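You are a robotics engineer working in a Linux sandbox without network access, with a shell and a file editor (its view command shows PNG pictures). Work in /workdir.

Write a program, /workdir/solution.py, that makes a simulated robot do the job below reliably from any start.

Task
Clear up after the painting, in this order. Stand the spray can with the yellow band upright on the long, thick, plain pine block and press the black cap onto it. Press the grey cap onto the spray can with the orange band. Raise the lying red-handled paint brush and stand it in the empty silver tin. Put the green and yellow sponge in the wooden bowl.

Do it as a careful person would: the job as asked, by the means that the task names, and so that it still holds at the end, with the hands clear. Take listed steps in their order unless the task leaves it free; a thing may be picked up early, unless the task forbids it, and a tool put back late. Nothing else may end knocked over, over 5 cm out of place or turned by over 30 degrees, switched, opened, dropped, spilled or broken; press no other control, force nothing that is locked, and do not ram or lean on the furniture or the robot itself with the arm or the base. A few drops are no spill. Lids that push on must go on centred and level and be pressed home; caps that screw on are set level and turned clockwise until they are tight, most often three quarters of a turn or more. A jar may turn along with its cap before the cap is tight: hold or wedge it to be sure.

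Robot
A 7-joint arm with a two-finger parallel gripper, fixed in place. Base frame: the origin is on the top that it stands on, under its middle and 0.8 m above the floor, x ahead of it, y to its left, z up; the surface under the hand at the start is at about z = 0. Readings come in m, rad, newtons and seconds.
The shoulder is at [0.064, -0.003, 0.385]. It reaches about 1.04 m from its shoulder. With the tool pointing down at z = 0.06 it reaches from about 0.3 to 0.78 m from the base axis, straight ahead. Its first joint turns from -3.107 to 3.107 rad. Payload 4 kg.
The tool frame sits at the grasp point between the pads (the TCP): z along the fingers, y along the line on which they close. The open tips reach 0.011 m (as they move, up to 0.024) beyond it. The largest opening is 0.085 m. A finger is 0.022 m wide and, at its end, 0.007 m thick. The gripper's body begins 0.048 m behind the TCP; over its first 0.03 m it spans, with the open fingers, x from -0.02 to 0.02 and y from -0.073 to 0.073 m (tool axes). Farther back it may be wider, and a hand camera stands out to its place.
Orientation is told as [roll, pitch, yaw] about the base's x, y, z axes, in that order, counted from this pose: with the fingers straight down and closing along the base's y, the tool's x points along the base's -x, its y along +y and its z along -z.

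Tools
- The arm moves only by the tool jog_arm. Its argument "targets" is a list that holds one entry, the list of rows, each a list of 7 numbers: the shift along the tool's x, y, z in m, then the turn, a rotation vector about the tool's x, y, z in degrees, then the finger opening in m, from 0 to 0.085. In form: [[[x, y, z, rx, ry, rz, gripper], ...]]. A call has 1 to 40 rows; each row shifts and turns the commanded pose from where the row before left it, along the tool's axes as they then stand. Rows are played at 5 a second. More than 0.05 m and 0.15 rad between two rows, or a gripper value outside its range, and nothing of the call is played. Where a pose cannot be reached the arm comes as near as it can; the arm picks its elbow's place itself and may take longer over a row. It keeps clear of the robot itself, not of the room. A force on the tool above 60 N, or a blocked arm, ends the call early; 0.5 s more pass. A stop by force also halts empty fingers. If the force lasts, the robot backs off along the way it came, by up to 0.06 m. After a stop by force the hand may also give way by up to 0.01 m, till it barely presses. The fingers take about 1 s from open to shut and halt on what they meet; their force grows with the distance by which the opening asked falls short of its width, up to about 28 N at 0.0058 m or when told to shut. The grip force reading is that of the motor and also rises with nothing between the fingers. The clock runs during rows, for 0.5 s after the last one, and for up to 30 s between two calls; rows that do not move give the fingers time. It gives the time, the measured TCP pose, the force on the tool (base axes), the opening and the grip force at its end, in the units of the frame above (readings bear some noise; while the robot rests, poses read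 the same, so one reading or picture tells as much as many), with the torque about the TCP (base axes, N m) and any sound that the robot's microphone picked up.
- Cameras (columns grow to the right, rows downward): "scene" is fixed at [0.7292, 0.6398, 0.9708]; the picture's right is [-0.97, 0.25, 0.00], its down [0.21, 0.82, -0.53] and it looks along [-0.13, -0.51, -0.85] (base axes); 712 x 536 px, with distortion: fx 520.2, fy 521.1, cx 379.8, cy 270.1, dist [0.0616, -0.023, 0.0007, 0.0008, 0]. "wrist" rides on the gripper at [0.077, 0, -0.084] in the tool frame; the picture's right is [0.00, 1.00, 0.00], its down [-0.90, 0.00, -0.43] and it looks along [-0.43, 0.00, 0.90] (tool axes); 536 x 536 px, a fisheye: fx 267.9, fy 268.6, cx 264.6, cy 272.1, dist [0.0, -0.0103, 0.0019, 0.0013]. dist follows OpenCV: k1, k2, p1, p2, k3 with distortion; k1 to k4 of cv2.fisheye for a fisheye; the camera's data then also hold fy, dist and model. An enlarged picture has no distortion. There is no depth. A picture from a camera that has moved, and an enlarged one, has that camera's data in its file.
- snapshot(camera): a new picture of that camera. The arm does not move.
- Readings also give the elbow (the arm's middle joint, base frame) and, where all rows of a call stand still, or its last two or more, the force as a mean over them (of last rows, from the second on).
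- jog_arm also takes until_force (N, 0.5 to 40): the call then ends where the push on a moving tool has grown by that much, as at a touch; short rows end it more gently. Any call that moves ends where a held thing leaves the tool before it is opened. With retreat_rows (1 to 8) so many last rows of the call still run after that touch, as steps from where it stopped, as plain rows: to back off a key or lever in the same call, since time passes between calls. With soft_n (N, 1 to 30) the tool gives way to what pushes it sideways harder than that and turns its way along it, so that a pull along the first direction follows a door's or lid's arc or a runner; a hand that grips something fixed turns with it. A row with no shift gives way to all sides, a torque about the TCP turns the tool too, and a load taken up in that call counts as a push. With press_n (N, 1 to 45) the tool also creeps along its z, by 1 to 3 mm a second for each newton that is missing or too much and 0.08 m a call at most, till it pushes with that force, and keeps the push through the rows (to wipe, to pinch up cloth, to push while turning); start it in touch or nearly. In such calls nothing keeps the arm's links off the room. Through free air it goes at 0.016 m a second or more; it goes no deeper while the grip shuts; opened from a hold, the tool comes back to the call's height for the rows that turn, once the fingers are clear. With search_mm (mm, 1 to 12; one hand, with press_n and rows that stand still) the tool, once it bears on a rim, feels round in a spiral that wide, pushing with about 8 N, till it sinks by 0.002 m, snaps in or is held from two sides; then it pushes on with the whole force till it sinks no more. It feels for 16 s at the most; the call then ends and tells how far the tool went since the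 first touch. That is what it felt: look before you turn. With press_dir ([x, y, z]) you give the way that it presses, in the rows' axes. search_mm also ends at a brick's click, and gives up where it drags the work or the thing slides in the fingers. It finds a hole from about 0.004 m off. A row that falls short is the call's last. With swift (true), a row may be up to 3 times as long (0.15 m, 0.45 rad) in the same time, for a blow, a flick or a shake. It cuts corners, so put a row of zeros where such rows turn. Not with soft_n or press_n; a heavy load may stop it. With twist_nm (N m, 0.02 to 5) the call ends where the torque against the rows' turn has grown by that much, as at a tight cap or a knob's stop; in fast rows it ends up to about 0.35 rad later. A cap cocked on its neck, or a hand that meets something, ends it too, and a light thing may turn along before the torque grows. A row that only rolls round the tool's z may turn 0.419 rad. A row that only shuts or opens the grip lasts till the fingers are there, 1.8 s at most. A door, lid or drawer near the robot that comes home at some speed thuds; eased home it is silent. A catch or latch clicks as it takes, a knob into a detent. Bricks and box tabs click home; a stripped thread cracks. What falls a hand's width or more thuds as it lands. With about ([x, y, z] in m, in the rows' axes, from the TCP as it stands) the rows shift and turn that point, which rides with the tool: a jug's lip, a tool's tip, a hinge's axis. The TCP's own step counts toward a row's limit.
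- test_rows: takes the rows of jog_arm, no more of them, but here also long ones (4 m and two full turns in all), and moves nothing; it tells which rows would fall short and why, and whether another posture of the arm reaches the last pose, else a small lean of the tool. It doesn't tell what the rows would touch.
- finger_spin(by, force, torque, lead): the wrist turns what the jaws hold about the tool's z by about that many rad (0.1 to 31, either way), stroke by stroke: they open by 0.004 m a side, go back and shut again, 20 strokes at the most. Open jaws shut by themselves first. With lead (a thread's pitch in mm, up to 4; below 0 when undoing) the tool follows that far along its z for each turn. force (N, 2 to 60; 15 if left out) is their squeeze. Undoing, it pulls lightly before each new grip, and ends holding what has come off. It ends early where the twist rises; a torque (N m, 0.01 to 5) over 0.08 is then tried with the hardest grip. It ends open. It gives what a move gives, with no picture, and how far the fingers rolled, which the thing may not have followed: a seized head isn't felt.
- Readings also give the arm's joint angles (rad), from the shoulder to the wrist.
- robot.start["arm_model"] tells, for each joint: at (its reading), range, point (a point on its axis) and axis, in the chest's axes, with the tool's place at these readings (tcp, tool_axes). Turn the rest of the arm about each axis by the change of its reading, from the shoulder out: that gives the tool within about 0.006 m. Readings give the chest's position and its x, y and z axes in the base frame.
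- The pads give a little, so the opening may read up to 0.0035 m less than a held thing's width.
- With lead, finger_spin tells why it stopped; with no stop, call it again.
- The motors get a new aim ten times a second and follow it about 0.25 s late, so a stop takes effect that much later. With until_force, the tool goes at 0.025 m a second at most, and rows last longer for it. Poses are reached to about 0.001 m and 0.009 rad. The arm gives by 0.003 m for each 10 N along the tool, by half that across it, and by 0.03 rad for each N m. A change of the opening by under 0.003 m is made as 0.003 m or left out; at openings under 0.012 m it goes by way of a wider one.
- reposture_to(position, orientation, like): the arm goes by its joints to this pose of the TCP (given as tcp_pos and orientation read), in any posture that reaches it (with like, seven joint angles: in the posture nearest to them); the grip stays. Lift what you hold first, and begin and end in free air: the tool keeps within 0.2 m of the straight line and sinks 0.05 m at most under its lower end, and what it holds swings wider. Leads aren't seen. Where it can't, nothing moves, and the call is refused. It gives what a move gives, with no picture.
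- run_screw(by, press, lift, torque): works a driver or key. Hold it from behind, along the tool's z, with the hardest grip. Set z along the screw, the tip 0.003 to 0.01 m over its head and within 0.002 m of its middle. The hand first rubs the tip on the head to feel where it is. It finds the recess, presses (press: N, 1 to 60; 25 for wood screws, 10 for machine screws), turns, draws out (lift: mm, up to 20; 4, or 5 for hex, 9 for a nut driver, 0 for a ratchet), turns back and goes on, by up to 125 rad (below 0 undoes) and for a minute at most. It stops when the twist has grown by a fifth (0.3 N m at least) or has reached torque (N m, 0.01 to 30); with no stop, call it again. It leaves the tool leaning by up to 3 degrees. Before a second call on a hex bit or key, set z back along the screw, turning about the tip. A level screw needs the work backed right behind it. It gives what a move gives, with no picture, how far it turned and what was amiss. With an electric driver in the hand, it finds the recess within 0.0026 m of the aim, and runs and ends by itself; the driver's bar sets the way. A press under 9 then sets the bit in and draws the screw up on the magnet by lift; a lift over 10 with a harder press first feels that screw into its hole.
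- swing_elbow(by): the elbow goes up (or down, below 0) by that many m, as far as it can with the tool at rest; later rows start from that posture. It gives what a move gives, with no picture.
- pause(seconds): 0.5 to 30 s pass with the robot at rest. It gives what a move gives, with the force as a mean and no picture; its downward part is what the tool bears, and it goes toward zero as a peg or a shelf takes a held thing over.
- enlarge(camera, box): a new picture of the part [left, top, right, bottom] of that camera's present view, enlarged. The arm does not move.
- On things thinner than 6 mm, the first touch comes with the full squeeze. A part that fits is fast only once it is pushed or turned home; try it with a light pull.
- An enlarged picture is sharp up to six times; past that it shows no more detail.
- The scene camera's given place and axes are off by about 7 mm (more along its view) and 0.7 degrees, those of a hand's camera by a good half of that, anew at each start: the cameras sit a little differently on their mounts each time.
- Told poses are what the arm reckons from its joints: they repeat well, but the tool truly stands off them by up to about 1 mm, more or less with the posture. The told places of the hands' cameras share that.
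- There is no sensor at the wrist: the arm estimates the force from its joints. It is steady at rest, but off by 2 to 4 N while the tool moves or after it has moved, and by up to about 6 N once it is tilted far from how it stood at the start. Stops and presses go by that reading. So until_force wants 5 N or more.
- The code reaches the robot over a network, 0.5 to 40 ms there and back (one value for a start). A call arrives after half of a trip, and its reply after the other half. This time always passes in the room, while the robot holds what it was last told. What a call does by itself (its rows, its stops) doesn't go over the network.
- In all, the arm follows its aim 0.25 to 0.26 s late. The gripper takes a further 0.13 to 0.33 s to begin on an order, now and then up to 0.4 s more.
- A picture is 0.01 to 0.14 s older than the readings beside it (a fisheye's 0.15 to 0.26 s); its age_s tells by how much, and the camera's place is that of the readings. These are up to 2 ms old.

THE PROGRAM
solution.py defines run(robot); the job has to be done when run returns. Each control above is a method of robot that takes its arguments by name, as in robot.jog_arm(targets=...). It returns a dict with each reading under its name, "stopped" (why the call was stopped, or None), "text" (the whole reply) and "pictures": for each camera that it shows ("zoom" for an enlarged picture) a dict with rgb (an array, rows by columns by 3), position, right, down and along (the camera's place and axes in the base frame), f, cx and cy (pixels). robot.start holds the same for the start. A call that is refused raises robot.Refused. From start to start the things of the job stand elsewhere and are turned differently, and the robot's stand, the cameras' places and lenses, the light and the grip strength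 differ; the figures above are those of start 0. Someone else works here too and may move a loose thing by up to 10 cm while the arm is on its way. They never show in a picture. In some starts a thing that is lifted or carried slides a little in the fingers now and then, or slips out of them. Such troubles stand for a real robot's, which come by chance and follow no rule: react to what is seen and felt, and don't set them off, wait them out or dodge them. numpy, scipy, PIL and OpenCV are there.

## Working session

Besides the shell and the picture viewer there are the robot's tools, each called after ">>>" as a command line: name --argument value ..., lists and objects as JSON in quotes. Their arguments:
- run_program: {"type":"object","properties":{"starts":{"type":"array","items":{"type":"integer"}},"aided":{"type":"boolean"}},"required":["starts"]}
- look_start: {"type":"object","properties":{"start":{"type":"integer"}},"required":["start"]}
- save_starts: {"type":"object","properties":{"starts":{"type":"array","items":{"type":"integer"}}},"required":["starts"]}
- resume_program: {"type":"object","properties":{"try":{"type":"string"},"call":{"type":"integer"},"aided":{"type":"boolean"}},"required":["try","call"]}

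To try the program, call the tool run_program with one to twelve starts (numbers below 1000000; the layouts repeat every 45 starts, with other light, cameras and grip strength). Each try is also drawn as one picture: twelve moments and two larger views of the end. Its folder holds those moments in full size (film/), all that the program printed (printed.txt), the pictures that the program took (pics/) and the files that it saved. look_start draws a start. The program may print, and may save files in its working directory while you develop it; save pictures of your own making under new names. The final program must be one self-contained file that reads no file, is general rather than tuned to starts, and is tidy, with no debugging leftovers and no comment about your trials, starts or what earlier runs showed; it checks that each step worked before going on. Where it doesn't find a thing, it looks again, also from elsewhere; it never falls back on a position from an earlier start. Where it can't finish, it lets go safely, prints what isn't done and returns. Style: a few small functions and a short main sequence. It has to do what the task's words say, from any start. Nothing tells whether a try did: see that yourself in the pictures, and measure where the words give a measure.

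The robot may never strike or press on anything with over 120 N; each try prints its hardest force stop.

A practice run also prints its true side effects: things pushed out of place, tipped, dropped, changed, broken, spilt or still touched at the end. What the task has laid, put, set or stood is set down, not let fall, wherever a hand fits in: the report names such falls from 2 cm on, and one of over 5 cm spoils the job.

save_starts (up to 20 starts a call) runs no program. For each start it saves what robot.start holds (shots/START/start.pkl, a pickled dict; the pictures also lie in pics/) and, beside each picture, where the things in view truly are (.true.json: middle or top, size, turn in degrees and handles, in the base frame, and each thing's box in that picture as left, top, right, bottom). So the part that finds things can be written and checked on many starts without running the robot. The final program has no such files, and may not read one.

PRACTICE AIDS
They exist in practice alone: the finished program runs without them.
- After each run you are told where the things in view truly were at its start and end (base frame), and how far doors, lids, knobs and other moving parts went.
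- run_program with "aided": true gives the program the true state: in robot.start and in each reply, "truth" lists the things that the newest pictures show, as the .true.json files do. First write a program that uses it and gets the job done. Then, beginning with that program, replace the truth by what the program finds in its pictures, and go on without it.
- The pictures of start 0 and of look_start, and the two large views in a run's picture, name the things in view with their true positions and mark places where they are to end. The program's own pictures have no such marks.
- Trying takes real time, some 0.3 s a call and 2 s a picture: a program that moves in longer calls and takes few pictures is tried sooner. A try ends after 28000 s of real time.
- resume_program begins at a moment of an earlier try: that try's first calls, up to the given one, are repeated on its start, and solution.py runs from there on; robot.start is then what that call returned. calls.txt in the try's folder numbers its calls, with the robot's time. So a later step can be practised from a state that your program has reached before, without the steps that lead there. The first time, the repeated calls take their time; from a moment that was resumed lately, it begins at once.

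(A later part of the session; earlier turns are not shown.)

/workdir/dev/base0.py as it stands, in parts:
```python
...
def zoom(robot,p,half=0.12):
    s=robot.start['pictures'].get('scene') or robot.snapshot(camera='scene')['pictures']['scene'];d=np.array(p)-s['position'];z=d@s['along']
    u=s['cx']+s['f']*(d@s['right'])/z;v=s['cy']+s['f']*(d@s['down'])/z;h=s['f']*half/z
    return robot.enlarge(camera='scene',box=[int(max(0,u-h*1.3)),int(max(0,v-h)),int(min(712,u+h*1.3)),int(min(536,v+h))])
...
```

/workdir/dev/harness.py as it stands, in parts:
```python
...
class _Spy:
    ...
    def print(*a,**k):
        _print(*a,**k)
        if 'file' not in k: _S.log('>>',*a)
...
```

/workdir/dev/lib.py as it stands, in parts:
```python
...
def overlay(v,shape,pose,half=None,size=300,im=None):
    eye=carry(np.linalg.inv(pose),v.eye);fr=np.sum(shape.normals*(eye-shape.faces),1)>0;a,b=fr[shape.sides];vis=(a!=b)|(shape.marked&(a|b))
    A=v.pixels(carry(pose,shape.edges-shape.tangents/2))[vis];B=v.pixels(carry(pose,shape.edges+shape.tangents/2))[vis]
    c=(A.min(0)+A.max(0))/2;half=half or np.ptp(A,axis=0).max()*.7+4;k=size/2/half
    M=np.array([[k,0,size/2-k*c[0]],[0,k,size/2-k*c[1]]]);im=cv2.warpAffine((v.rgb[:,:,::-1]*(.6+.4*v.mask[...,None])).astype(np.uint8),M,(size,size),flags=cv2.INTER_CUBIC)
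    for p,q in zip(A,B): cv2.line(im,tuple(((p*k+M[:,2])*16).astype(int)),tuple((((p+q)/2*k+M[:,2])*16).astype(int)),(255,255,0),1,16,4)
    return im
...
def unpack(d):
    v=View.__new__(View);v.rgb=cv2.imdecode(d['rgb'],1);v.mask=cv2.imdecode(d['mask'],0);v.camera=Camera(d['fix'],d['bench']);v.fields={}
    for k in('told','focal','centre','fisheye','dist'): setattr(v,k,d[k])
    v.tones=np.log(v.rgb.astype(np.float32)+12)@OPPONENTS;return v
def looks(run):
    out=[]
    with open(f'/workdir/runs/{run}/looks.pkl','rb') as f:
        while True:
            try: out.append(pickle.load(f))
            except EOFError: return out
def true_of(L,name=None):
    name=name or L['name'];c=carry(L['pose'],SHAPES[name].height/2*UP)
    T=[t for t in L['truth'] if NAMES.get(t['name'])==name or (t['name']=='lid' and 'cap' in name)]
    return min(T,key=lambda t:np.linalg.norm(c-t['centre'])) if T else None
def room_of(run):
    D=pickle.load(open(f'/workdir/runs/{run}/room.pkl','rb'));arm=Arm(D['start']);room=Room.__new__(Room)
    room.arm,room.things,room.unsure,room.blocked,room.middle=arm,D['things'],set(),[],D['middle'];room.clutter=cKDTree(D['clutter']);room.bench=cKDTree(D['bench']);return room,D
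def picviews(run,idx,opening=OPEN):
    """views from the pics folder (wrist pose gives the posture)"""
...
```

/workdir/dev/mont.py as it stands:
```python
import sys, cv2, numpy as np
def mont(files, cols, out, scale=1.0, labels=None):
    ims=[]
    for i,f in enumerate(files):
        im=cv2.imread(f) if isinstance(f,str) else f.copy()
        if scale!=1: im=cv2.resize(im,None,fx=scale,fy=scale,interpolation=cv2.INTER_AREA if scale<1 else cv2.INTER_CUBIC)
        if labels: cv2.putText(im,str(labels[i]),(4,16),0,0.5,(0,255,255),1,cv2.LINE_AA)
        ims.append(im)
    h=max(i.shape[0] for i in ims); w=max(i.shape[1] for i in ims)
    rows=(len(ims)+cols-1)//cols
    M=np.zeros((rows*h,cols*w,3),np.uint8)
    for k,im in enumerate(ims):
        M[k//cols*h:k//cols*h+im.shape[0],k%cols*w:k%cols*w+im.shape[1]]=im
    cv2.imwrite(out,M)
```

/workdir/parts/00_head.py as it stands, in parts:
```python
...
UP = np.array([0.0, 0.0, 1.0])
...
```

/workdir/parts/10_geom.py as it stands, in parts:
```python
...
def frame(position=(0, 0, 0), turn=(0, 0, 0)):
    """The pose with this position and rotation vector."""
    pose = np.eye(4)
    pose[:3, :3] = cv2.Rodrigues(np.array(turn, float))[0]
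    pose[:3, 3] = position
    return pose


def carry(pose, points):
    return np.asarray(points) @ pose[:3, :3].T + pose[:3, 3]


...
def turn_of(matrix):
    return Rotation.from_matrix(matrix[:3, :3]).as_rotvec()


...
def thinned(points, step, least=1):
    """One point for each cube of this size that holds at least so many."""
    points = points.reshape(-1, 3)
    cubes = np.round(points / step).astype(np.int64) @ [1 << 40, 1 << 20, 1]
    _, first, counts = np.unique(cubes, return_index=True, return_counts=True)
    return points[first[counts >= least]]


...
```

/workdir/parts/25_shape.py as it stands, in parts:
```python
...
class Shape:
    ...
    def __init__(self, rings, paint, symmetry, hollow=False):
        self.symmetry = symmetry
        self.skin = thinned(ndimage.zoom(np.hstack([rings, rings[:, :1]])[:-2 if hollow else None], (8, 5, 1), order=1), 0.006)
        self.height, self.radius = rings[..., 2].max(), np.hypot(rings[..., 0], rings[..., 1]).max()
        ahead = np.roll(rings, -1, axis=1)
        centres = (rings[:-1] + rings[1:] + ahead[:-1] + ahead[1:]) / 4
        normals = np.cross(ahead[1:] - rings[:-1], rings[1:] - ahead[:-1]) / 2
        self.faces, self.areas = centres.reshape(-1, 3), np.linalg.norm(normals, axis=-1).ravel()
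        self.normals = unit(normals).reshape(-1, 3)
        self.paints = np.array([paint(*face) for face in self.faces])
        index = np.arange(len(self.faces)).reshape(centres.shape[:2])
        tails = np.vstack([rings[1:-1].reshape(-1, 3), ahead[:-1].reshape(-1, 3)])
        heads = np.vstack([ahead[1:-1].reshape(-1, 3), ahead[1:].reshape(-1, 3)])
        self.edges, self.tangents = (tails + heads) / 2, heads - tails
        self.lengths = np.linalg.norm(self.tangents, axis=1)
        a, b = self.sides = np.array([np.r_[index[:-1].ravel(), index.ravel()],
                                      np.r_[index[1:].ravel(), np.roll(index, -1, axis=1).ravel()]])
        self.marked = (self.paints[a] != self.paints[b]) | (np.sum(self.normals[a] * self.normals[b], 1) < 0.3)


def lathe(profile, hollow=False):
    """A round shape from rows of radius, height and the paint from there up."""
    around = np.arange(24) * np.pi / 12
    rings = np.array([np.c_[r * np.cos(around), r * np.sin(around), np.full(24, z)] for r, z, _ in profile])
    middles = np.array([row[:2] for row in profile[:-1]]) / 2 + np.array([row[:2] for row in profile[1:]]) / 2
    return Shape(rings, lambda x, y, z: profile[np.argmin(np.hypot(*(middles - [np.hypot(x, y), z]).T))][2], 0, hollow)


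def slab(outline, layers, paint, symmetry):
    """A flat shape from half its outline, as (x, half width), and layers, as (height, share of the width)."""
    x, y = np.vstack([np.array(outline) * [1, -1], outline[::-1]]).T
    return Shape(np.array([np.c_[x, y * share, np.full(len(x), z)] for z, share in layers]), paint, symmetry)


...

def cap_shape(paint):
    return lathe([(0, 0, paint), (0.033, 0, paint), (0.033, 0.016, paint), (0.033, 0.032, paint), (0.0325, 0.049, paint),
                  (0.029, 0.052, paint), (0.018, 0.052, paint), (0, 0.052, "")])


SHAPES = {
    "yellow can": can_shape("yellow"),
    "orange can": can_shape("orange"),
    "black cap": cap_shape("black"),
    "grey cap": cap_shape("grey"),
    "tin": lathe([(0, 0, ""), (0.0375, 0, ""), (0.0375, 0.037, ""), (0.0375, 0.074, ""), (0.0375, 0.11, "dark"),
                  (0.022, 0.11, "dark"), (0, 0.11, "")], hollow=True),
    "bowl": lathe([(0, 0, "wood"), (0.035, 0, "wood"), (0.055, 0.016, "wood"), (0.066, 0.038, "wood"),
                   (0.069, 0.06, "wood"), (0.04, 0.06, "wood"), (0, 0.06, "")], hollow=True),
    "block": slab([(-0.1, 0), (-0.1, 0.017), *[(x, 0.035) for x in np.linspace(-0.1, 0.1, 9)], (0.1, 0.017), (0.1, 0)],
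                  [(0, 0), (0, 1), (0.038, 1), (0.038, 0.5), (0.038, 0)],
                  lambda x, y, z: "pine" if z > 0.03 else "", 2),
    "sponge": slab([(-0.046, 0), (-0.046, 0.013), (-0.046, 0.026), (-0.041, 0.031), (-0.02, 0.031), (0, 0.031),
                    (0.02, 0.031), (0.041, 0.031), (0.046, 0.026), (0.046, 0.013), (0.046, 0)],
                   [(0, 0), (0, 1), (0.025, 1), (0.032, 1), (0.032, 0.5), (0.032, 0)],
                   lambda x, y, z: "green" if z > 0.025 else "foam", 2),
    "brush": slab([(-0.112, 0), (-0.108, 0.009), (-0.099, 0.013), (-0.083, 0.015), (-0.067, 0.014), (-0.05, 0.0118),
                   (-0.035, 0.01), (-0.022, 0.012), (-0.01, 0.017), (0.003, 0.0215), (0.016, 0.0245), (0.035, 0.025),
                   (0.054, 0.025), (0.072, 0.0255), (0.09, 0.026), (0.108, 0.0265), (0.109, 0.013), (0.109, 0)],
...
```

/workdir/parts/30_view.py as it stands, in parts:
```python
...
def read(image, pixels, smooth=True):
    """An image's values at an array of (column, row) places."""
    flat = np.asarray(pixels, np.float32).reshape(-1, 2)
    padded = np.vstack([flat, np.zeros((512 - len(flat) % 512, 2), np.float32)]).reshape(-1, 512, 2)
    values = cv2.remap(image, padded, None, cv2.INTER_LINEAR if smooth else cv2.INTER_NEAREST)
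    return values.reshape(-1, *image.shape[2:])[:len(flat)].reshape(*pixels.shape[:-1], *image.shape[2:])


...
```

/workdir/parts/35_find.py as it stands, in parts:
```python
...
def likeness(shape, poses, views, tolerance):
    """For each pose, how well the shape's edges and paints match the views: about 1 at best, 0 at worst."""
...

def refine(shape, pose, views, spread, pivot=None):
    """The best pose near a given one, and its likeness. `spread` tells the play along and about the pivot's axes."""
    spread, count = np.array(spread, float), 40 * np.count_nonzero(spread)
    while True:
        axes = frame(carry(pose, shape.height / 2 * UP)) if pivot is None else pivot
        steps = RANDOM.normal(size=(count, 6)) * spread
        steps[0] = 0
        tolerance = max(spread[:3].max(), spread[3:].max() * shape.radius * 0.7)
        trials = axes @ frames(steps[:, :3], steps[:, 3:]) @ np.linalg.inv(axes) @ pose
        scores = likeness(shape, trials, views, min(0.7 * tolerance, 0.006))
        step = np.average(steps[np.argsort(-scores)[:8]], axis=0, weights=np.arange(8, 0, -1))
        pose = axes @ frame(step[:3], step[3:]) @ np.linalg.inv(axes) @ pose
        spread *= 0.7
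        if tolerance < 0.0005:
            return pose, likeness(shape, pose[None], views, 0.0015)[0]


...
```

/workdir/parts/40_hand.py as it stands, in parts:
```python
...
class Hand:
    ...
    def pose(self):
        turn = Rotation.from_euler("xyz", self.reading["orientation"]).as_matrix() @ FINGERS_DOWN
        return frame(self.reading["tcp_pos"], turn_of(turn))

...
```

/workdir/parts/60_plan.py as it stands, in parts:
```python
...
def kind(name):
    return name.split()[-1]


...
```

View /workdir/view/a.png

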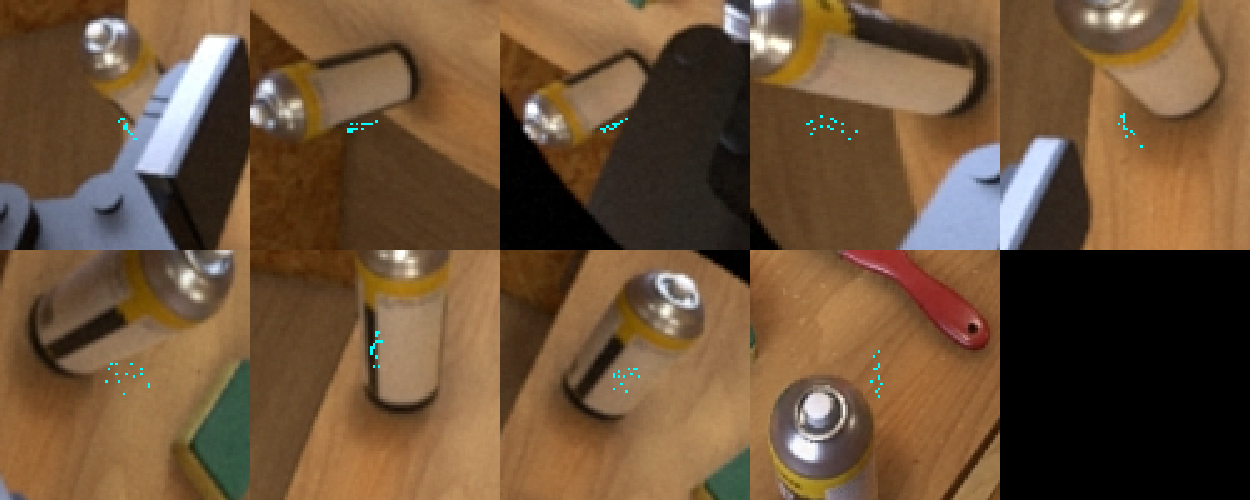

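```bash
cd /workdir; cat > dev/c77.py <<'E'
exec(open('/workdir/dev/lib.py').read())
ims=[]
for run,ns in (('019_start77',(186,195,326,392)),('019_start101',(198,263))):
    LL=looks(run)
    for n in ns:
        L=min((l for l in LL if l['what']=='load'),key=lambda l:abs(l['n']-n));V=[unpack(v) for v in L['views']];sh=SHAPES[L['name']];tool=L['tool']
        c=carry(L['pose'],0.026*UP);base=frame(c-0.026*UP) if n!=392 else L['pose']
        out=[]
        for a in np.arange(-.2,.21,.05):
            ax=frame(c)@frame(turn=a*tool[:3,1])@frame(-c)
            p,s=refine(sh,ax@base,V,[0.002,0,0.002,0,0,0],tool);out.append(round(s,2))
        print(run,L['n'],L['name'],out,np.round(base[2,:3],2))
        ims+=[overlay(v,sh,base,size=260) for v in V]
L=[l for l in looks('019_start77') if l['what']=='thing' and l['name']=='grey cap' and l['n']>300]
for l in L[:3]: ims+=[overlay(unpack(v),SHAPES['grey cap'],l['pose'],size=260) for v in l['views']]
mont(ims,6,'view/a.png')
E
python dev/c77.py
```

```text
019_start77 186 black cap [np.float64(0.64), np.float64(0.66), np.float64(0.67), np.float64(0.67), np.float64(0.65), np.float64(0.64), np.float64(0.62), np.float64(0.59), np.float64(0.56)] [0. 0. 1.]
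019_start77 195 black cap [np.float64(0.46), np.float64(0.49), np.float64(0.52), np.float64(0.56), np.float64(0.59), np.float64(0.6), np.float64(0.61), np.float64(0.59), np.float64(0.55)] [0. 0. 1.]
019_start77 327 grey cap [np.float64(0.32), np.float64(0.33), np.float64(0.35), np.float64(0.37), np.float64(0.36), np.float64(0.37), np.float64(0.34), np.float64(0.33), np.float64(0.33)] [0. 0. 1.]
019_start77 392 grey cap [np.float64(0.37), np.float64(0.38), np.float64(0.39), np.float64(0.41), np.float64(0.41), np.float64(0.41), np.float64(0.4), np.float64(0.41), np.float64(0.41)] [-0. -0.  1.]
019_start101 198 black cap [np.float64(0.59), np.float64(0.62), np.float64(0.64), np.float64(0.59), np.float64(0.6), np.float64(0.61), np.float64(0.6), np.float64(0.56), np.float64(0.53)] [0. 0. 1.]
019_start101 263 grey cap [np.float64(0.52), np.float64(0.53), np.float64(0.53), np.float64(0.53), np.float64(0.49), np.float64(0.49), np.float64(0.48), np.float64(0.48), np.float64(0.46)] [0. 0. 1.]
```

View /workdir/view/a.png

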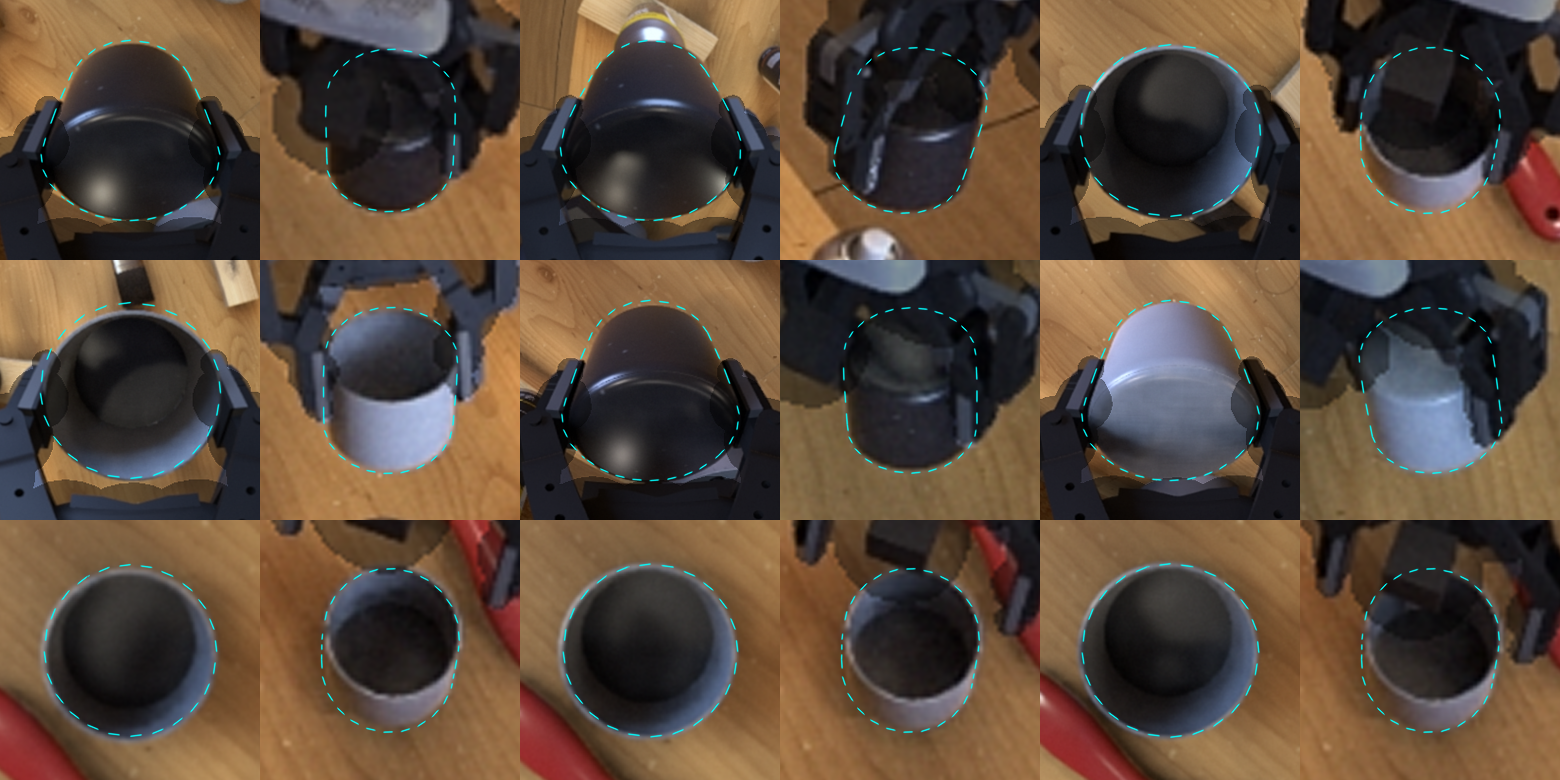

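```bash
cd /workdir; grep -n "let go\|find_again\|nowhere\|moved" runs/019_start47/log.txt | awk -F: '$1>190' | grep -A3 "let go" | cut -c1-130 | tail -32; ls runs/019_start47/pics | grep png | sort -n | awk -F_ '$1>1660' | head -30 | tr '\n' ' '; tail -3 runs/019_start47/calls.txt
```

```text
194:[766 923s p262] let go [0.32   0.4802 0.0288] [-0.8 -1.2  0.5] 0.0655 [ 3.200e-01  4.802e-01 -2.000e-04]
195:[770 930s p262] find_again black cap
208:[815 980s p280] let go [0.3206 0.4807 0.029 ] [ 0.3 -0.7  0.1] 0.0659 [0.3206 0.4809 0.    ]
225:[875 1045s p296] let go [0.5119 0.0066 0.167 ] [-1.5 -1.4  7.8] 0.0647 [0.5099 0.0067 0.1376]
226:[879 1052s p296] find_again grey cap
245:[936 1121s p318] let go [1.0396 0.0758 0.1515] [-3.7 -0.4  5.9] 0.0242 [1.0651 0.0758 0.1157]
246:[941 1132s p318] find_again brush
248:[984 1189s p330] >> brush: the brush is nowhere to be seen
250:[985 1193s p330] find_again brush
--
307:[1504 1922s p474] let go [0.6067 0.3242 0.0365] [ 1.  -1.8 -0.7] 0.0472 [ 0.599   0.3199 -0.0074]
308:[1508 1929s p474] find_again sponge
320:[1554 1977s p492] >> sponge: things have moved
326:[1570 1994s p498] >> sponge: things have moved
333:[1587 2016s p504] let go [0.6141 0.3282 0.0352] [3.1 1.4 3.7] 0.0476 [0.6024 0.3212 0.0053]
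334:[1591 2023s p504] find_again sponge
348:[1645 2074s p526] >> sponge: things have moved
354:[1663 2100s p532] let go [0.6084 0.3244 0.0594] [ 0.  -1.   0.7] 0.0472 [ 0.6015  0.3201 -0.0055]
355:[1667 2107s p532] find_again sponge
361:[1689 2134s p540] find_again sponge
370:[1727 2178s p554] REFUSED reposture_to [ 0.06  0.88 -0.07  1.4  -1.69 -0.21 -1.73] it found no way there; nothing moved
378:[1743 2205s p560] let go [ 0.4417 -0.2392  0.0604] [ 1.5 -1.   3. ] 0.0476 [ 0.4239 -0.2703  0.0278]
379:[1747 2213s p560] find_again sponge
381:[1789 2271s p570] >> sponge: the sponge is nowhere to be seen
383:[1790 2274s p570] find_again sponge
1662_wrist.png 1663_scene.png 1667_wrist.png 1668_scene.png 1671_wrist.png 1672_scene.png 1675_wrist.png 1676_scene.png 1684_wrist.png 1685_scene.png 1688_wrist.png 1689_scene.png 1692_wrist.png 1693_scene.png 1702_wrist.png 1703_scene.png 1708_wrist.png 1709_scene.png 1712_wrist.png 1713_scene.png 1716_wrist.png 1717_scene.png 1724_wrist.png 1725_scene.png 1731_wrist.png 1732_scene.png 1735_wrist.png 1736_scene.png 1739_wrist.png 1740_scene.png 1870 2388.8 s pause
1871 2388.8 s snapshot
1872 2392.6 s pause
```

```bash
cd /workdir; sed -n '296,378p' runs/019_start47/log.txt | cut -c1-170 | grep -v "RECOVER"; ls runs/019_start47/pics | grep png | sort -n | awk -F_ '$1>1740' | tail -n +8| head -40 | tr '\n' ' '
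```

```text
[1460 1864s p458] found sponge 0.71/0.71/0.62 shown 1.0/1.0 err [-0. -0.  0.] [0. 0. 1.]
[1460 1864s p458] TAKE sponge grip [3] 0.39 [0.5  1.41 0.   0.57 0.27 1.17 1.48] [0.   0.   0.13]
[1468 1877s p460]   thing sponge 0.65/0.62/0.57 shown 1.0/0.8 err [0.5 1.3 0. ]
[1472 1881s p462]   thing sponge 0.58/0.53/0.51 shown 1.0/0.6 err [0.6 1.3 0. ]
[1476 1884s p464]   thing sponge 0.58/0.57/0.47 shown 1.0/0.5 err [0.4 1.6 0. ]
[1480 1888s p466]   thing sponge 0.43/0.42/0.35 shown 1.0/0.5 err [1.9 0.6 0. ]
[1488 1897s p468]   load sponge 0.48/0.45/0.42 shown 0.8/0.5 err [ 2.8 -3.8 -7.6] slid [-0. 16.] -0.16 0.0468 5.7
[1491 1905s p468] PUT sponge None 0.36 [ 0.53  1.25  0.    0.89  0.    1.1  -0.  ] [0.   0.   0.13]
[1495 1907s p470]   load sponge 0.41/0.44/0.12 shown 0.8/0.1 err [-2.7 -2.3 -8.2] slid [-0. 16.] -0.16 0.0468 5.1
[1499 1910s p472]   load sponge 0.44/0.45/0.17 shown 0.8/0.1 err [-2.5 -1.8 -8.8] slid [-0. 16.] -0.16 0.0468 4.9
[1503 1914s p474]   load sponge 0.43/0.43/0.19 shown 0.8/0.1 err [-2.8 -1.6 -8.8] slid [-0. 16.] -0.16 0.0468 5.1
[1504 1922s p474] let go [0.6067 0.3242 0.0365] [ 1.  -1.8 -0.7] 0.0472 [ 0.599   0.3199 -0.0074]
[1508 1929s p474] find_again sponge
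[1514 1935s p476] found sponge 0.73/0.71/0.65 shown 1.0/1.0 err [ 0.4 -0.3 -0. ] [0. 0. 1.]
[1514 1935s p476] TAKE sponge grip [3] 0.57 [0.53 1.47 0.   0.42 0.   1.5  0.01] [0.   0.   0.13]
[1521 1946s p478]   thing sponge 0.64/0.63/0.37 shown 1.0/0.1 err [ 0.5 -0.9 -0. ]
[1525 1949s p480]   thing sponge 0.57/0.57/0.23 shown 1.0/0.1 err [ 0.1 -0.1 -0. ]
[1529 1952s p482]   thing sponge 0.57/0.57/0.07 shown 1.0/0.0 err [ 0.1 -0.2 -0. ]
[1533 1956s p484]   thing sponge 0.44/0.44/0.07 shown 1.0/0.0 err [ 5.7  1.1 -0. ]
[1537 1959s p486]   thing sponge 0.44/0.44/0.07 shown 1.0/0.0 err [ 5.8  1.  -0. ]
[1545 1969s p488]   load sponge 0.44/0.44/0.07 shown 0.8/0.0 err [-5.1 -3.4 -8.6] slid [-7. 19.] -0.17 0.0472 5.7
[1546 1972s p488] PUT sponge None 0.36 [ 0.53  1.25  0.    0.86  0.    1.12 -0.  ] [0.   0.   0.13]
[1550 1974s p490]   load sponge 0.43/0.44/0.15 shown 0.8/0.1 err [-3.6 -2.5 -9.3] slid [-7. 19.] -0.17 0.0472 5.3
[1554 1977s p492]   load sponge 0.49/0.49/0.13 shown 0.7/0.1 err [-11.9  -7.8   0.8] slid [-12.  14.] -0.67 0.0472 5.4
[1554 1977s p492] >> sponge: things have moved
[1558 1985s p492] PUT sponge None 0.35 [ 0.53  1.03  0.    1.6   0.    0.1  -0.  ] [0.   0.   0.13]
[1562 1986s p494]   load sponge 0.37/0.40/0.20 shown 0.7/0.4 err [-11.2  -7.1  -5.5] slid [-12.  14.] -0.67 0.0472 5.9
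[1566 1990s p496]   load sponge 0.39/0.44/0.21 shown 0.7/0.4 err [-10.5  -7.1  -6. ] slid [-12.  14.] -0.67 0.0472 5.9
[1570 1994s p498]   load sponge 0.37/0.41/0.24 shown 0.6/0.3 err [-11.4  -7.2   9.8] slid [-7. -1.] -0.62 0.0472 5.2
[1570 1994s p498] >> sponge: things have moved
[1574 1999s p498] PUT sponge None 0.36 [ 0.53  1.07  0.    1.54  0.    0.17 -0.  ] [0.   0.   0.13]
[1578 2001s p500]   load sponge 0.39/0.42/0.26 shown 0.6/0.3 err [-11.   -7.3  10. ] slid [-7. -1.] -0.62 0.0472 5.8
[1582 2005s p502]   load sponge 0.40/0.44/0.24 shown 0.6/0.3 err [-11.3  -6.9  10.6] slid [-7. -1.] -0.62 0.0472 4.7
[1586 2008s p504]   load sponge 0.37/0.41/0.24 shown 0.6/0.3 err [-11.4  -7.    9.8] slid [-7. -1.] -0.62 0.0472 5.2
[1587 2016s p504] jog_arm STOP stopped in row 36: the force on the tool changed by as much as was asked; the commanded pose now lies on the row's line, as far along as th
[1587 2016s p504] let go [0.6141 0.3282 0.0352] [3.1 1.4 3.7] 0.0476 [0.6024 0.3212 0.0053]
[1591 2023s p504] find_again sponge
[1596 2026s p506] found sponge 0.71/0.70/0.65 shown 1.0/1.0 err [ 0.5 -0.3 -0. ] [0. 0. 1.]
[1596 2026s p506] TAKE sponge grip [3] 0.82 [ 0.53  1.52  0.    0.29 -0.    1.58 -0.01] [0.   0.   0.13]
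[1604 2038s p508]   thing sponge 0.62/0.61/0.35 shown 1.0/0.1 err [ 0.  -0.5 -0. ]
[1608 2041s p510]   thing sponge 0.59/0.59/0.22 shown 1.0/0.1 err [-0.  -0.2 -0. ]
[1612 2045s p512]   thing sponge 0.56/0.56/0.07 shown 1.0/0.0 err [ 0.6 -0.1 -0. ]
[1616 2049s p514]   thing sponge 0.44/0.44/0.07 shown 1.0/0.0 err [ 5.2  2.1 -0. ]
[1620 2051s p516]   thing sponge 0.46/0.46/0.07 shown 1.0/0.0 err [-0.8 -0.6 -0. ]
[1624 2053s p518]   thing sponge 0.45/0.45/0.07 shown 1.0/0.0 err [ 4.7  2.6 -0. ]
[1632 2062s p520]   load sponge 0.45/0.45/0.07 shown 0.8/0.0 err [-2.8 -1.5 -7. ] slid [ 1. 12.] -0.14 0.0472 5.5
[1633 2066s p520] PUT sponge None 0.36 [ 0.53  1.27  0.    0.85  0.    1.14 -0.  ] [0.   0.   0.13]
[1637 2067s p522]   load sponge 0.43/0.44/0.17 shown 0.8/0.1 err [-2.2 -1.5 -7. ] slid [ 1. 12.] -0.14 0.0472 5.4
[1641 2071s p524]   load sponge 0.44/0.45/0.16 shown 0.8/0.1 err [-2.6 -1.1 -6.9] slid [ 1. 12.] -0.14 0.0472 5.4
[1645 2074s p526]   load sponge 0.52/0.52/0.07 shown 0.8/0.0 err [-21.6 -13.1 -21.5] slid [-14.  34.] -0.62 0.0472 5.5
[1645 2074s p526] >> sponge: things have moved
[1650 2083s p526] PUT sponge None 0.35 [ 0.53  0.99  0.    1.57  0.    0.21 -0.  ] [0.   0.   0.13]
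[1654 2085s p528]   load sponge 0.39/0.45/0.23 shown 0.8/0.5 err [-10.8  -6.8 -31.2] slid [-14.  34.] -0.62 0.0472 4.8
[1658 2088s p530]   load sponge 0.37/0.43/0.23 shown 0.8/0.5 err [-10.5  -6.5 -30.9] slid [-14.  34.] -0.62 0.0472 5.7
[1662 2092s p532]   load sponge 0.37/0.44/0.21 shown 0.8/0.5 err [-10.9  -6.1 -31.5] slid [-14.  34.] -0.62 0.0472 5.6
[1663 2100s p532] let go [0.6084 0.3244 0.0594] [ 0.  -1.   0.7] 0.0472 [ 0.6015  0.3201 -0.0055]
[1667 2107s p532] find_again sponge
[1672 2110s p534] found sponge 0.71/0.70/0.64 shown 1.0/1.0 err [ 0.2 -0.3 -0. ] [0. 0. 1.]
[1672 2110s p534] DRAW [-0.05  0.   -0.  ]
[1678 2118s p536]   thing sponge 0.71/0.71/0.62 shown 1.0/0.9 err [ 0.5  0.1 -0. ]
[1682 2122s p538]   thing sponge 0.69/0.67/0.60 shown 0.9/0.7 err [ 0.4 -0.3 -0. ]
[1686 2126s p540]   thing sponge 0.60/0.57/0.53 shown 0.8/0.5 err [ 0.4  0.2 -0. ]
[1689 2134s p540] find_again sponge
[1694 2137s p542] found sponge 0.72/0.73/0.63 shown 1.0/1.0 err [ 0.1 -0.7 -0. ] [0. 0. 1.]
[1694 2137s p542] TAKE sponge grip [3] 0.22 [ 0.57  1.39  0.    0.61 -0.01  1.39 -0.02] [0.   0.   0.13]
[1701 2148s p544]   thing sponge 0.61/0.59/0.46 shown 1.0/0.3 err [ 0.2 -0.9 -0. ]
[1705 2151s p546]   thing sponge 0.54/0.56/0.24 shown 1.0/0.1 err [-0.3 -0.8 -0. ]
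[1709 2155s p548]   thing sponge 0.55/0.56/0.13 shown 1.0/0.0 err [ 0.  -0.4 -0. ]
[1713 2158s p550]   thing sponge 0.48/0.48/0.07 shown 1.0/0.0 err [ 5.6  1.  -0. ]
[1717 2161s p552]   thing sponge 0.45/0.45/0.07 shown 1.0/0.0 err [ 6.1  1.4 -0. ]
[1725 2170s p554]   load sponge 0.44/0.44/0.07 shown 0.8/0.0 err [-4.5 -3.  -8.9] slid [-7. 18.] -0.15 0.0472 5.8
[1727 2178s p554] REFUSED reposture_to [ 0.06  0.88 -0.07  1.4  -1.69 -0.21 -1.73] it found no way there; nothing moved
[1730 2188s p554] PUT sponge bowl 2.49 [-0.18  1.01  0.    1.73 -2.32 -0.82 -2.61] [0.03 0.06 0.1 ]
[1734 2190s p556]   load sponge 0.48/0.48/0.07 shown 0.8/0.0 err [-4.  -7.2 -6. ] slid [-7. 18.] -0.15 0.0472 5.1
[1734 2190s p556]   thing bowl 0.40/0.42/0.19 shown 0.6/0.2 err [-2.4 -2.8 -1. ]
[1738 2194s p558]   load sponge 0.45/0.45/0.08 shown 0.8/0.0 err [-3.9 -7.8 -5.8] slid [-7. 18.] -0.15 0.0472 5.5
[1738 2194s p558]   thing bowl 0.41/0.42/0.22 shown 0.6/0.2 err [-2.3 -3.3 -1. ]
[1742 2198s p560]   load sponge 0.42/0.41/0.09 shown 0.8/0.0 err [-4.  -7.6 -6.2] slid [-7. 18.] -0.15 0.0472 6.1
[1742 2198s p560]   thing bowl 0.43/0.44/0.20 shown 0.7/0.2 err [-2. -3. -1.]
[1743 2205s p560] let go [ 0.4417 -0.2392  0.0604] [ 1.5 -1.   3. ] 0.0476 [ 0.4239 -0.2703  0.0278]
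1766_scene.png 1769_wrist.png 1770_scene.png 1773_wrist.png 1774_scene.png 1789_wrist.png 1794_wrist.png 1798_wrist.png 1801_wrist.png 1806_wrist.png 1809_wrist.png 1812_wrist.png 1816_wrist.png 1819_wrist.png 1821_scene.png 1830_wrist.png 1835_wrist.png 1839_wrist.png 1842_wrist.png 1847_wrist.png 1850_wrist.png 1853_wrist.png 1857_wrist.png 1860_wrist.png 1862_scene.png 1871_wrist.png 1876_wrist.png 1880_wrist.png 1883_wrist.png 1888_wrist.png 1891_wrist.png 1894_wrist.png 1898_wrist.png 1901_wrist.png 1903_scene.png 
```

```bash
cd /workdir; cat > dev/s47.py <<'E'
exec(open('/workdir/dev/lib.py').read())
ims=[];run='019_start47'
LL=looks(run);room,D=room_of(run)
for n in (1476,1480,1537,1545,1645,1738):
    L=min((l for l in LL if l['name']=='sponge'),key=lambda l:abs(l['n']-n));V=[unpack(v) for v in L['views']];t=true_of(L)
    p=L['pose'].copy();p[:3,3]+=np.array(t['centre'])-carry(p,0.016*UP)
    ims+=[overlay(V[0],SHAPES['sponge'],p,size=300)]
print(t)
del LL
for v in picviews(run,[1765,1766,1769,1770,1773,1774]): ims+=[overlay(v,SHAPES['bowl'],room.things['bowl'],size=300)]
mont(ims,6,'view/a.png')
E
python dev/s47.py
```

```text
{'name': 'sponge', 'centre': [0.448, -0.225, 0.122], 'corners': [[0.449, -0.281, 0.125], [0.496, -0.201, 0.121], [0.448, -0.171, 0.119], [0.398, -0.247, 0.124]], 'top_z': 0.151}
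```

View /workdir/view/a.png

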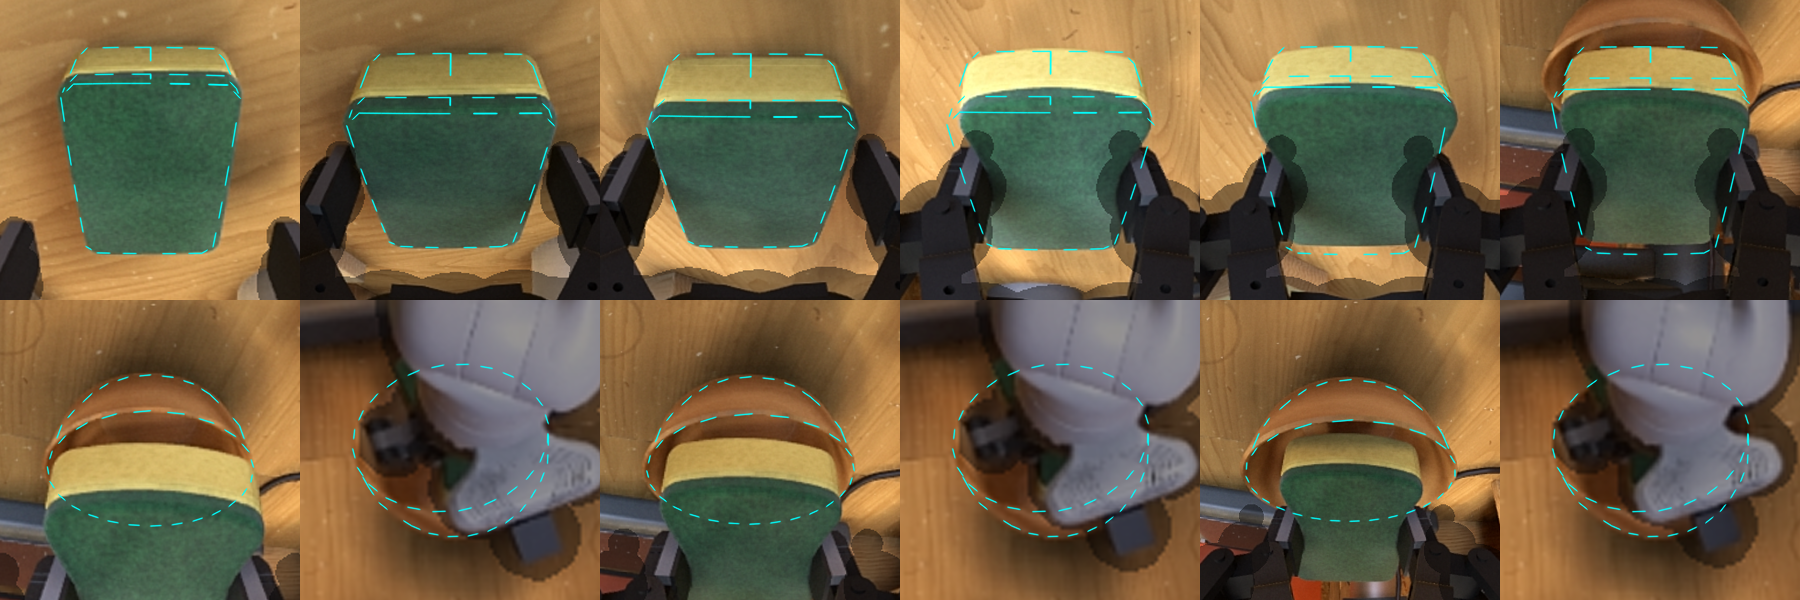

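```bash
cd /workdir; cp -r parts dev/parts_v1; python - <<'E'
import re
p='parts/25_shape.py';s=open(p).read()
s=s.replace('''        self.skin = thinned(ndimage.zoom(np.hstack([rings, rings[:, :1]])[:-2 if hollow else None], (8, 5, 1), order=1), 0.006)
''','''        walls = np.hstack([rings, rings[:, :1]])[:-2 if hollow else None]
        self.skin = thinned(ndimage.zoom(walls, (8, 5, 1), order=1), 0.006)
''')
s=s.replace('''outline[::-1]]).T''','''outline[-2:0:-1]]).T''')
a=s.index('def cap_shape');
s=s[:a]+'''def cap_shape(paint):
    return lathe([(0, 0, "dark"), (0.018, 0, "dark"), (0.031, 0, paint), *[(0.033, z, paint) for z in (0, 0.016, 0.032)],
                  (0.0325, 0.049, paint), (0.029, 0.052, paint), (0.018, 0.052, paint), (0, 0.052, "")])


def sponge_shape(waist, ends):
    side = [(0.046, 0), (0.046, 0.013), (0.046, ends - 0.004), (0.042, ends), (0.028, (waist + 2 * ends) / 3), (0.012, waist)]
    return slab([(-x, y) for x, y in side] + side[::-1],
                [(0, 0), (0, 0.5), (0, 1), (0.026, 1), (0.032, 1), (0.032, 0.5), (0.032, 0)],
                lambda x, y, z: "green" if z > 0.026 else "foam", 2)


def brush_shape(end):
    """The brush, from the tip of its handle as far as x = `end`."""
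    side = [(-0.112, 0), (-0.108, 0.009), (-0.099, 0.013), (-0.083, 0.015), (-0.067, 0.014), (-0.05, 0.0118),
            (-0.035, 0.01), (-0.022, 0.012), (-0.01, 0.017), (0.003, 0.0215), (0.016, 0.0245), (0.035, 0.025),
            (0.054, 0.025), (0.072, 0.0255), (0.09, 0.026), (0.108, 0.0265), (0.109, 0.013)]
    return slab([point for point in side if point[0] <= end] + [(end, 0)],
                [(0.002, 0), (0.002, 0.6), (0.006, 1), (0.011, 1), (0.015, 0.6), (0.015, 0)],
                lambda x, y, z: "red" if x < 0.016 else "" if x < 0.054 else "black", 1)


'''+s[s.index('SHAPES = {'):s.index('    "sponge": slab')]+'''    "sponge": sponge_shape(0.031, 0.031),
    "brush": brush_shape(0.109),
}
PINCHED_SPONGE, HANDLE = sponge_shape(0.0235, 0.029), brush_shape(-0.01)


'''
open(p,'w').write(s)
p='parts/35_find.py';s=open(p).read()
s=s.replace('''def refine(shape, pose, views, spread, pivot=None):
    """The best pose near a given one, and its likeness. `spread` tells the play along and about the pivot's axes."""
    spread, count = np.array(spread, float), 40 * np.count_nonzero(spread)
''','''def refine(shape, pose, views, spread, pivot=None, stiffness=0):
    """The best pose near a given one, and its score. `spread` tells the play along and about the pivot's axes;
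    the score is the likeness, less `stiffness` for each m that the shape's rim has to move."""
    spread, count, first = np.array(spread, float), 40 * np.count_nonzero(spread), pose

    def scores_of(poses, tolerance):
        change = np.linalg.norm((poses - first)[:, :3] * [0.07, 0.07, 0.07, 1], axis=(1, 2))
        return likeness(shape, poses, views, tolerance) - stiffness * change

''')
s=s.replace("scores = likeness(shape, trials, views, min(0.7 * tolerance, 0.006))","scores = scores_of(trials, min(0.7 * tolerance, 0.006))")
s=s.replace("return pose, likeness(shape, pose[None], views, 0.0015)[0]","return pose, scores_of(pose[None], 0.0015)[0]")
open(p,'w').write(s)
E
cat > dev/ld0.py <<'E'
exec(open('/workdir/dev/lib.py').read())
from multiprocessing import Pool
cv2.setNumThreads(1)
K=float(sys.argv[1]);kinds=sys.argv[2].split(',')
def one(run):
    out=[];held=None;last=None
    for L in looks(run):
        if L['what']=='thing' and last!=L['name'] and held is not None and L['n']!=lastn: held=None
        if L['what']=='again': held=None
        if L['what']!='load' or kind(L['name']) not in kinds or L['n']>1200 and 'cap' in L['name']: continue
        name=L['name'];tool=L['tool'];lastn=L['n']
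        if held is None or last!=name: held=np.linalg.inv(tool)@L['pose'];h0=held;out.append(f'\n{run[4:]} {name} {L["n"]}:')
        last=name;V=[unpack(v) for v in L['views']];sh=PINCHED_SPONGE if name=='sponge' else SHAPES[name]
        b=likeness(sh,(tool@held)[None],V,0.0015)[0]
        p,s=max((refine(sh,tool@held,V,z*np.array([0.004,0,0.004,0,0.05,0]),tool,K) for z in(1,4)),key=lambda i:i[1])
        if s>max(0.25,b+0.02): held=np.linalg.inv(tool)@p
        t=true_of(L);e=np.linalg.norm(carry(tool@held,sh.height/2*UP)-t['centre'])*1e3 if t else -1
        out.append(f' {b:.2f}>{s:.2f} e{e:.0f} a{turn_of(held@np.linalg.inv(h0))[1]:.2f} |')
    return ''.join(out)
for o in Pool(2).imap(one,['018_start0']+[os.path.basename(r) for r in sorted(glob.glob('/workdir/runs/019*'))]): print(o[:1500],end='')
E
time python dev/ld0.py 4 sponge,can
```

```text
start0 yellow can 129: 0.47>0.47 e2 a0.00 |
start0 yellow can 185: 0.36>0.47 e2 a0.01 | 0.38>0.43 e1 a0.00 | 0.45>0.45 e1 a0.00 | 0.45>0.45 e1 a0.00 | 0.47>0.47 e1 a0.00 |
start0 sponge 443: 0.30>0.39 e2 a0.03 | 0.26>0.31 e2 a-0.03 | 0.33>0.33 e2 a-0.03 | 0.33>0.32 e2 a-0.03 |
start101 yellow can 135: 0.40>0.41 e1 a0.00 | 0.41>0.43 e1 a0.01 | 0.44>0.44 e1 a0.01 | 0.41>0.42 e1 a0.01 |
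start101 sponge 409: 0.50>0.54 e4 a-0.01 | 0.34>0.36 e5 a-0.01 | 0.37>0.40 e5 a-0.01 | 0.34>0.34 e4 a-0.01 | 0.31>0.31 e4 a-0.01 |
start47 sponge 1488: 0.24>0.38 e8 a-0.13 | 0.45>0.44 e7 a-0.13 | 0.46>0.46 e8 a-0.13 | 0.46>0.45 e8 a-0.13 |
start47 sponge 1545: 0.28>0.38 e3 a-0.06 | 0.40>0.41 e4 a-0.06 | 0.41>0.41 e4 a-0.06 | 0.33>0.40 e1 a-0.04 | 0.43>0.43 e1 a-0.04 | 0.39>0.40 e1 a-0.04 | 0.43>0.43 e1 a-0.04 | 0.42>0.42 e1 a-0.04 | 0.39>0.39 e1 a-0.04 |
start47 sponge 1632: 0.22>0.40 e2 a0.01 | 0.43>0.43 e2 a0.01 | 0.41>0.41 e2 a0.01 | 0.41>0.40 e2 a0.01 | 0.37>0.40 e2 a-0.03 | 0.41>0.41 e3 a-0.03 | 0.39>0.41 e2 a-0.03 |
start47 sponge 1725: 0.29>0.36 e2 a-0.02 | 0.42>0.43 e2 a-0.02 | 0.41>0.41 e2 a-0.02 | 0.42>0.42 e2 a-0.02 |
start55 sponge 340: 0.27>0.40 e5 a-0.05 | 0.39>0.40 e5 a-0.05 | 0.36>0.38 e5 a-0.05 | 0.34>0.35 e5 a-0.05 |
start61 yellow can 126: 0.49>0.49 e2 a-0.00 | 0.45>0.46 e1 a-0.00 | 0.45>0.45 e2 a-0.00 | 0.45>0.45 e1 a-0.00 |
start61 sponge 432: 0.31>0.40 e2 a-0.03 | 0.31>0.32 e2 a-0.03 | 0.31>0.33 e3 a-0.03 | 0.31>0.32 e3 a-0.03 | 0.31>0.32 e2 a-0.03 | 0.30>0.30 e3 a-0.03 |
start77 yellow can 126: 0.45>0.49 e3 a-0.00 | 0.45>0.45 e2 a-0.00 | 0.45>0.45 e2 a-0.00 | 0.45>0.45 e2 a-0.00 |
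start77 sponge 1074: 0.27>0.43 e1 a-0.01 | 0.38>0.40 e1 a-0.04 | 0.42>0.43 e2 a-0.04 | 0.39>0.39 e2 a-0.04 | 0.36>0.37 e2 a-0.04 | 0.39>0.39 e1 a-0.04 |
start87 yellow can 117: 0.49>0.50 e1 a-0.00 | 0.45>0.45 e1 a-0.00 | 0.47>0.46 e2 a-0.00 | 0.46>0.46 e1 a-0.00 |
start87 sponge 432: 0.26>0.45 e2 a-0.04 | 0.49>0.50 e1 a-0.04 | 0.46>0.46 e2 a-0.04 | 0.42>0.42 e1 a-0.04 |
real	0m13.436s
user	0m23.767s
sys	0m0.870s
```

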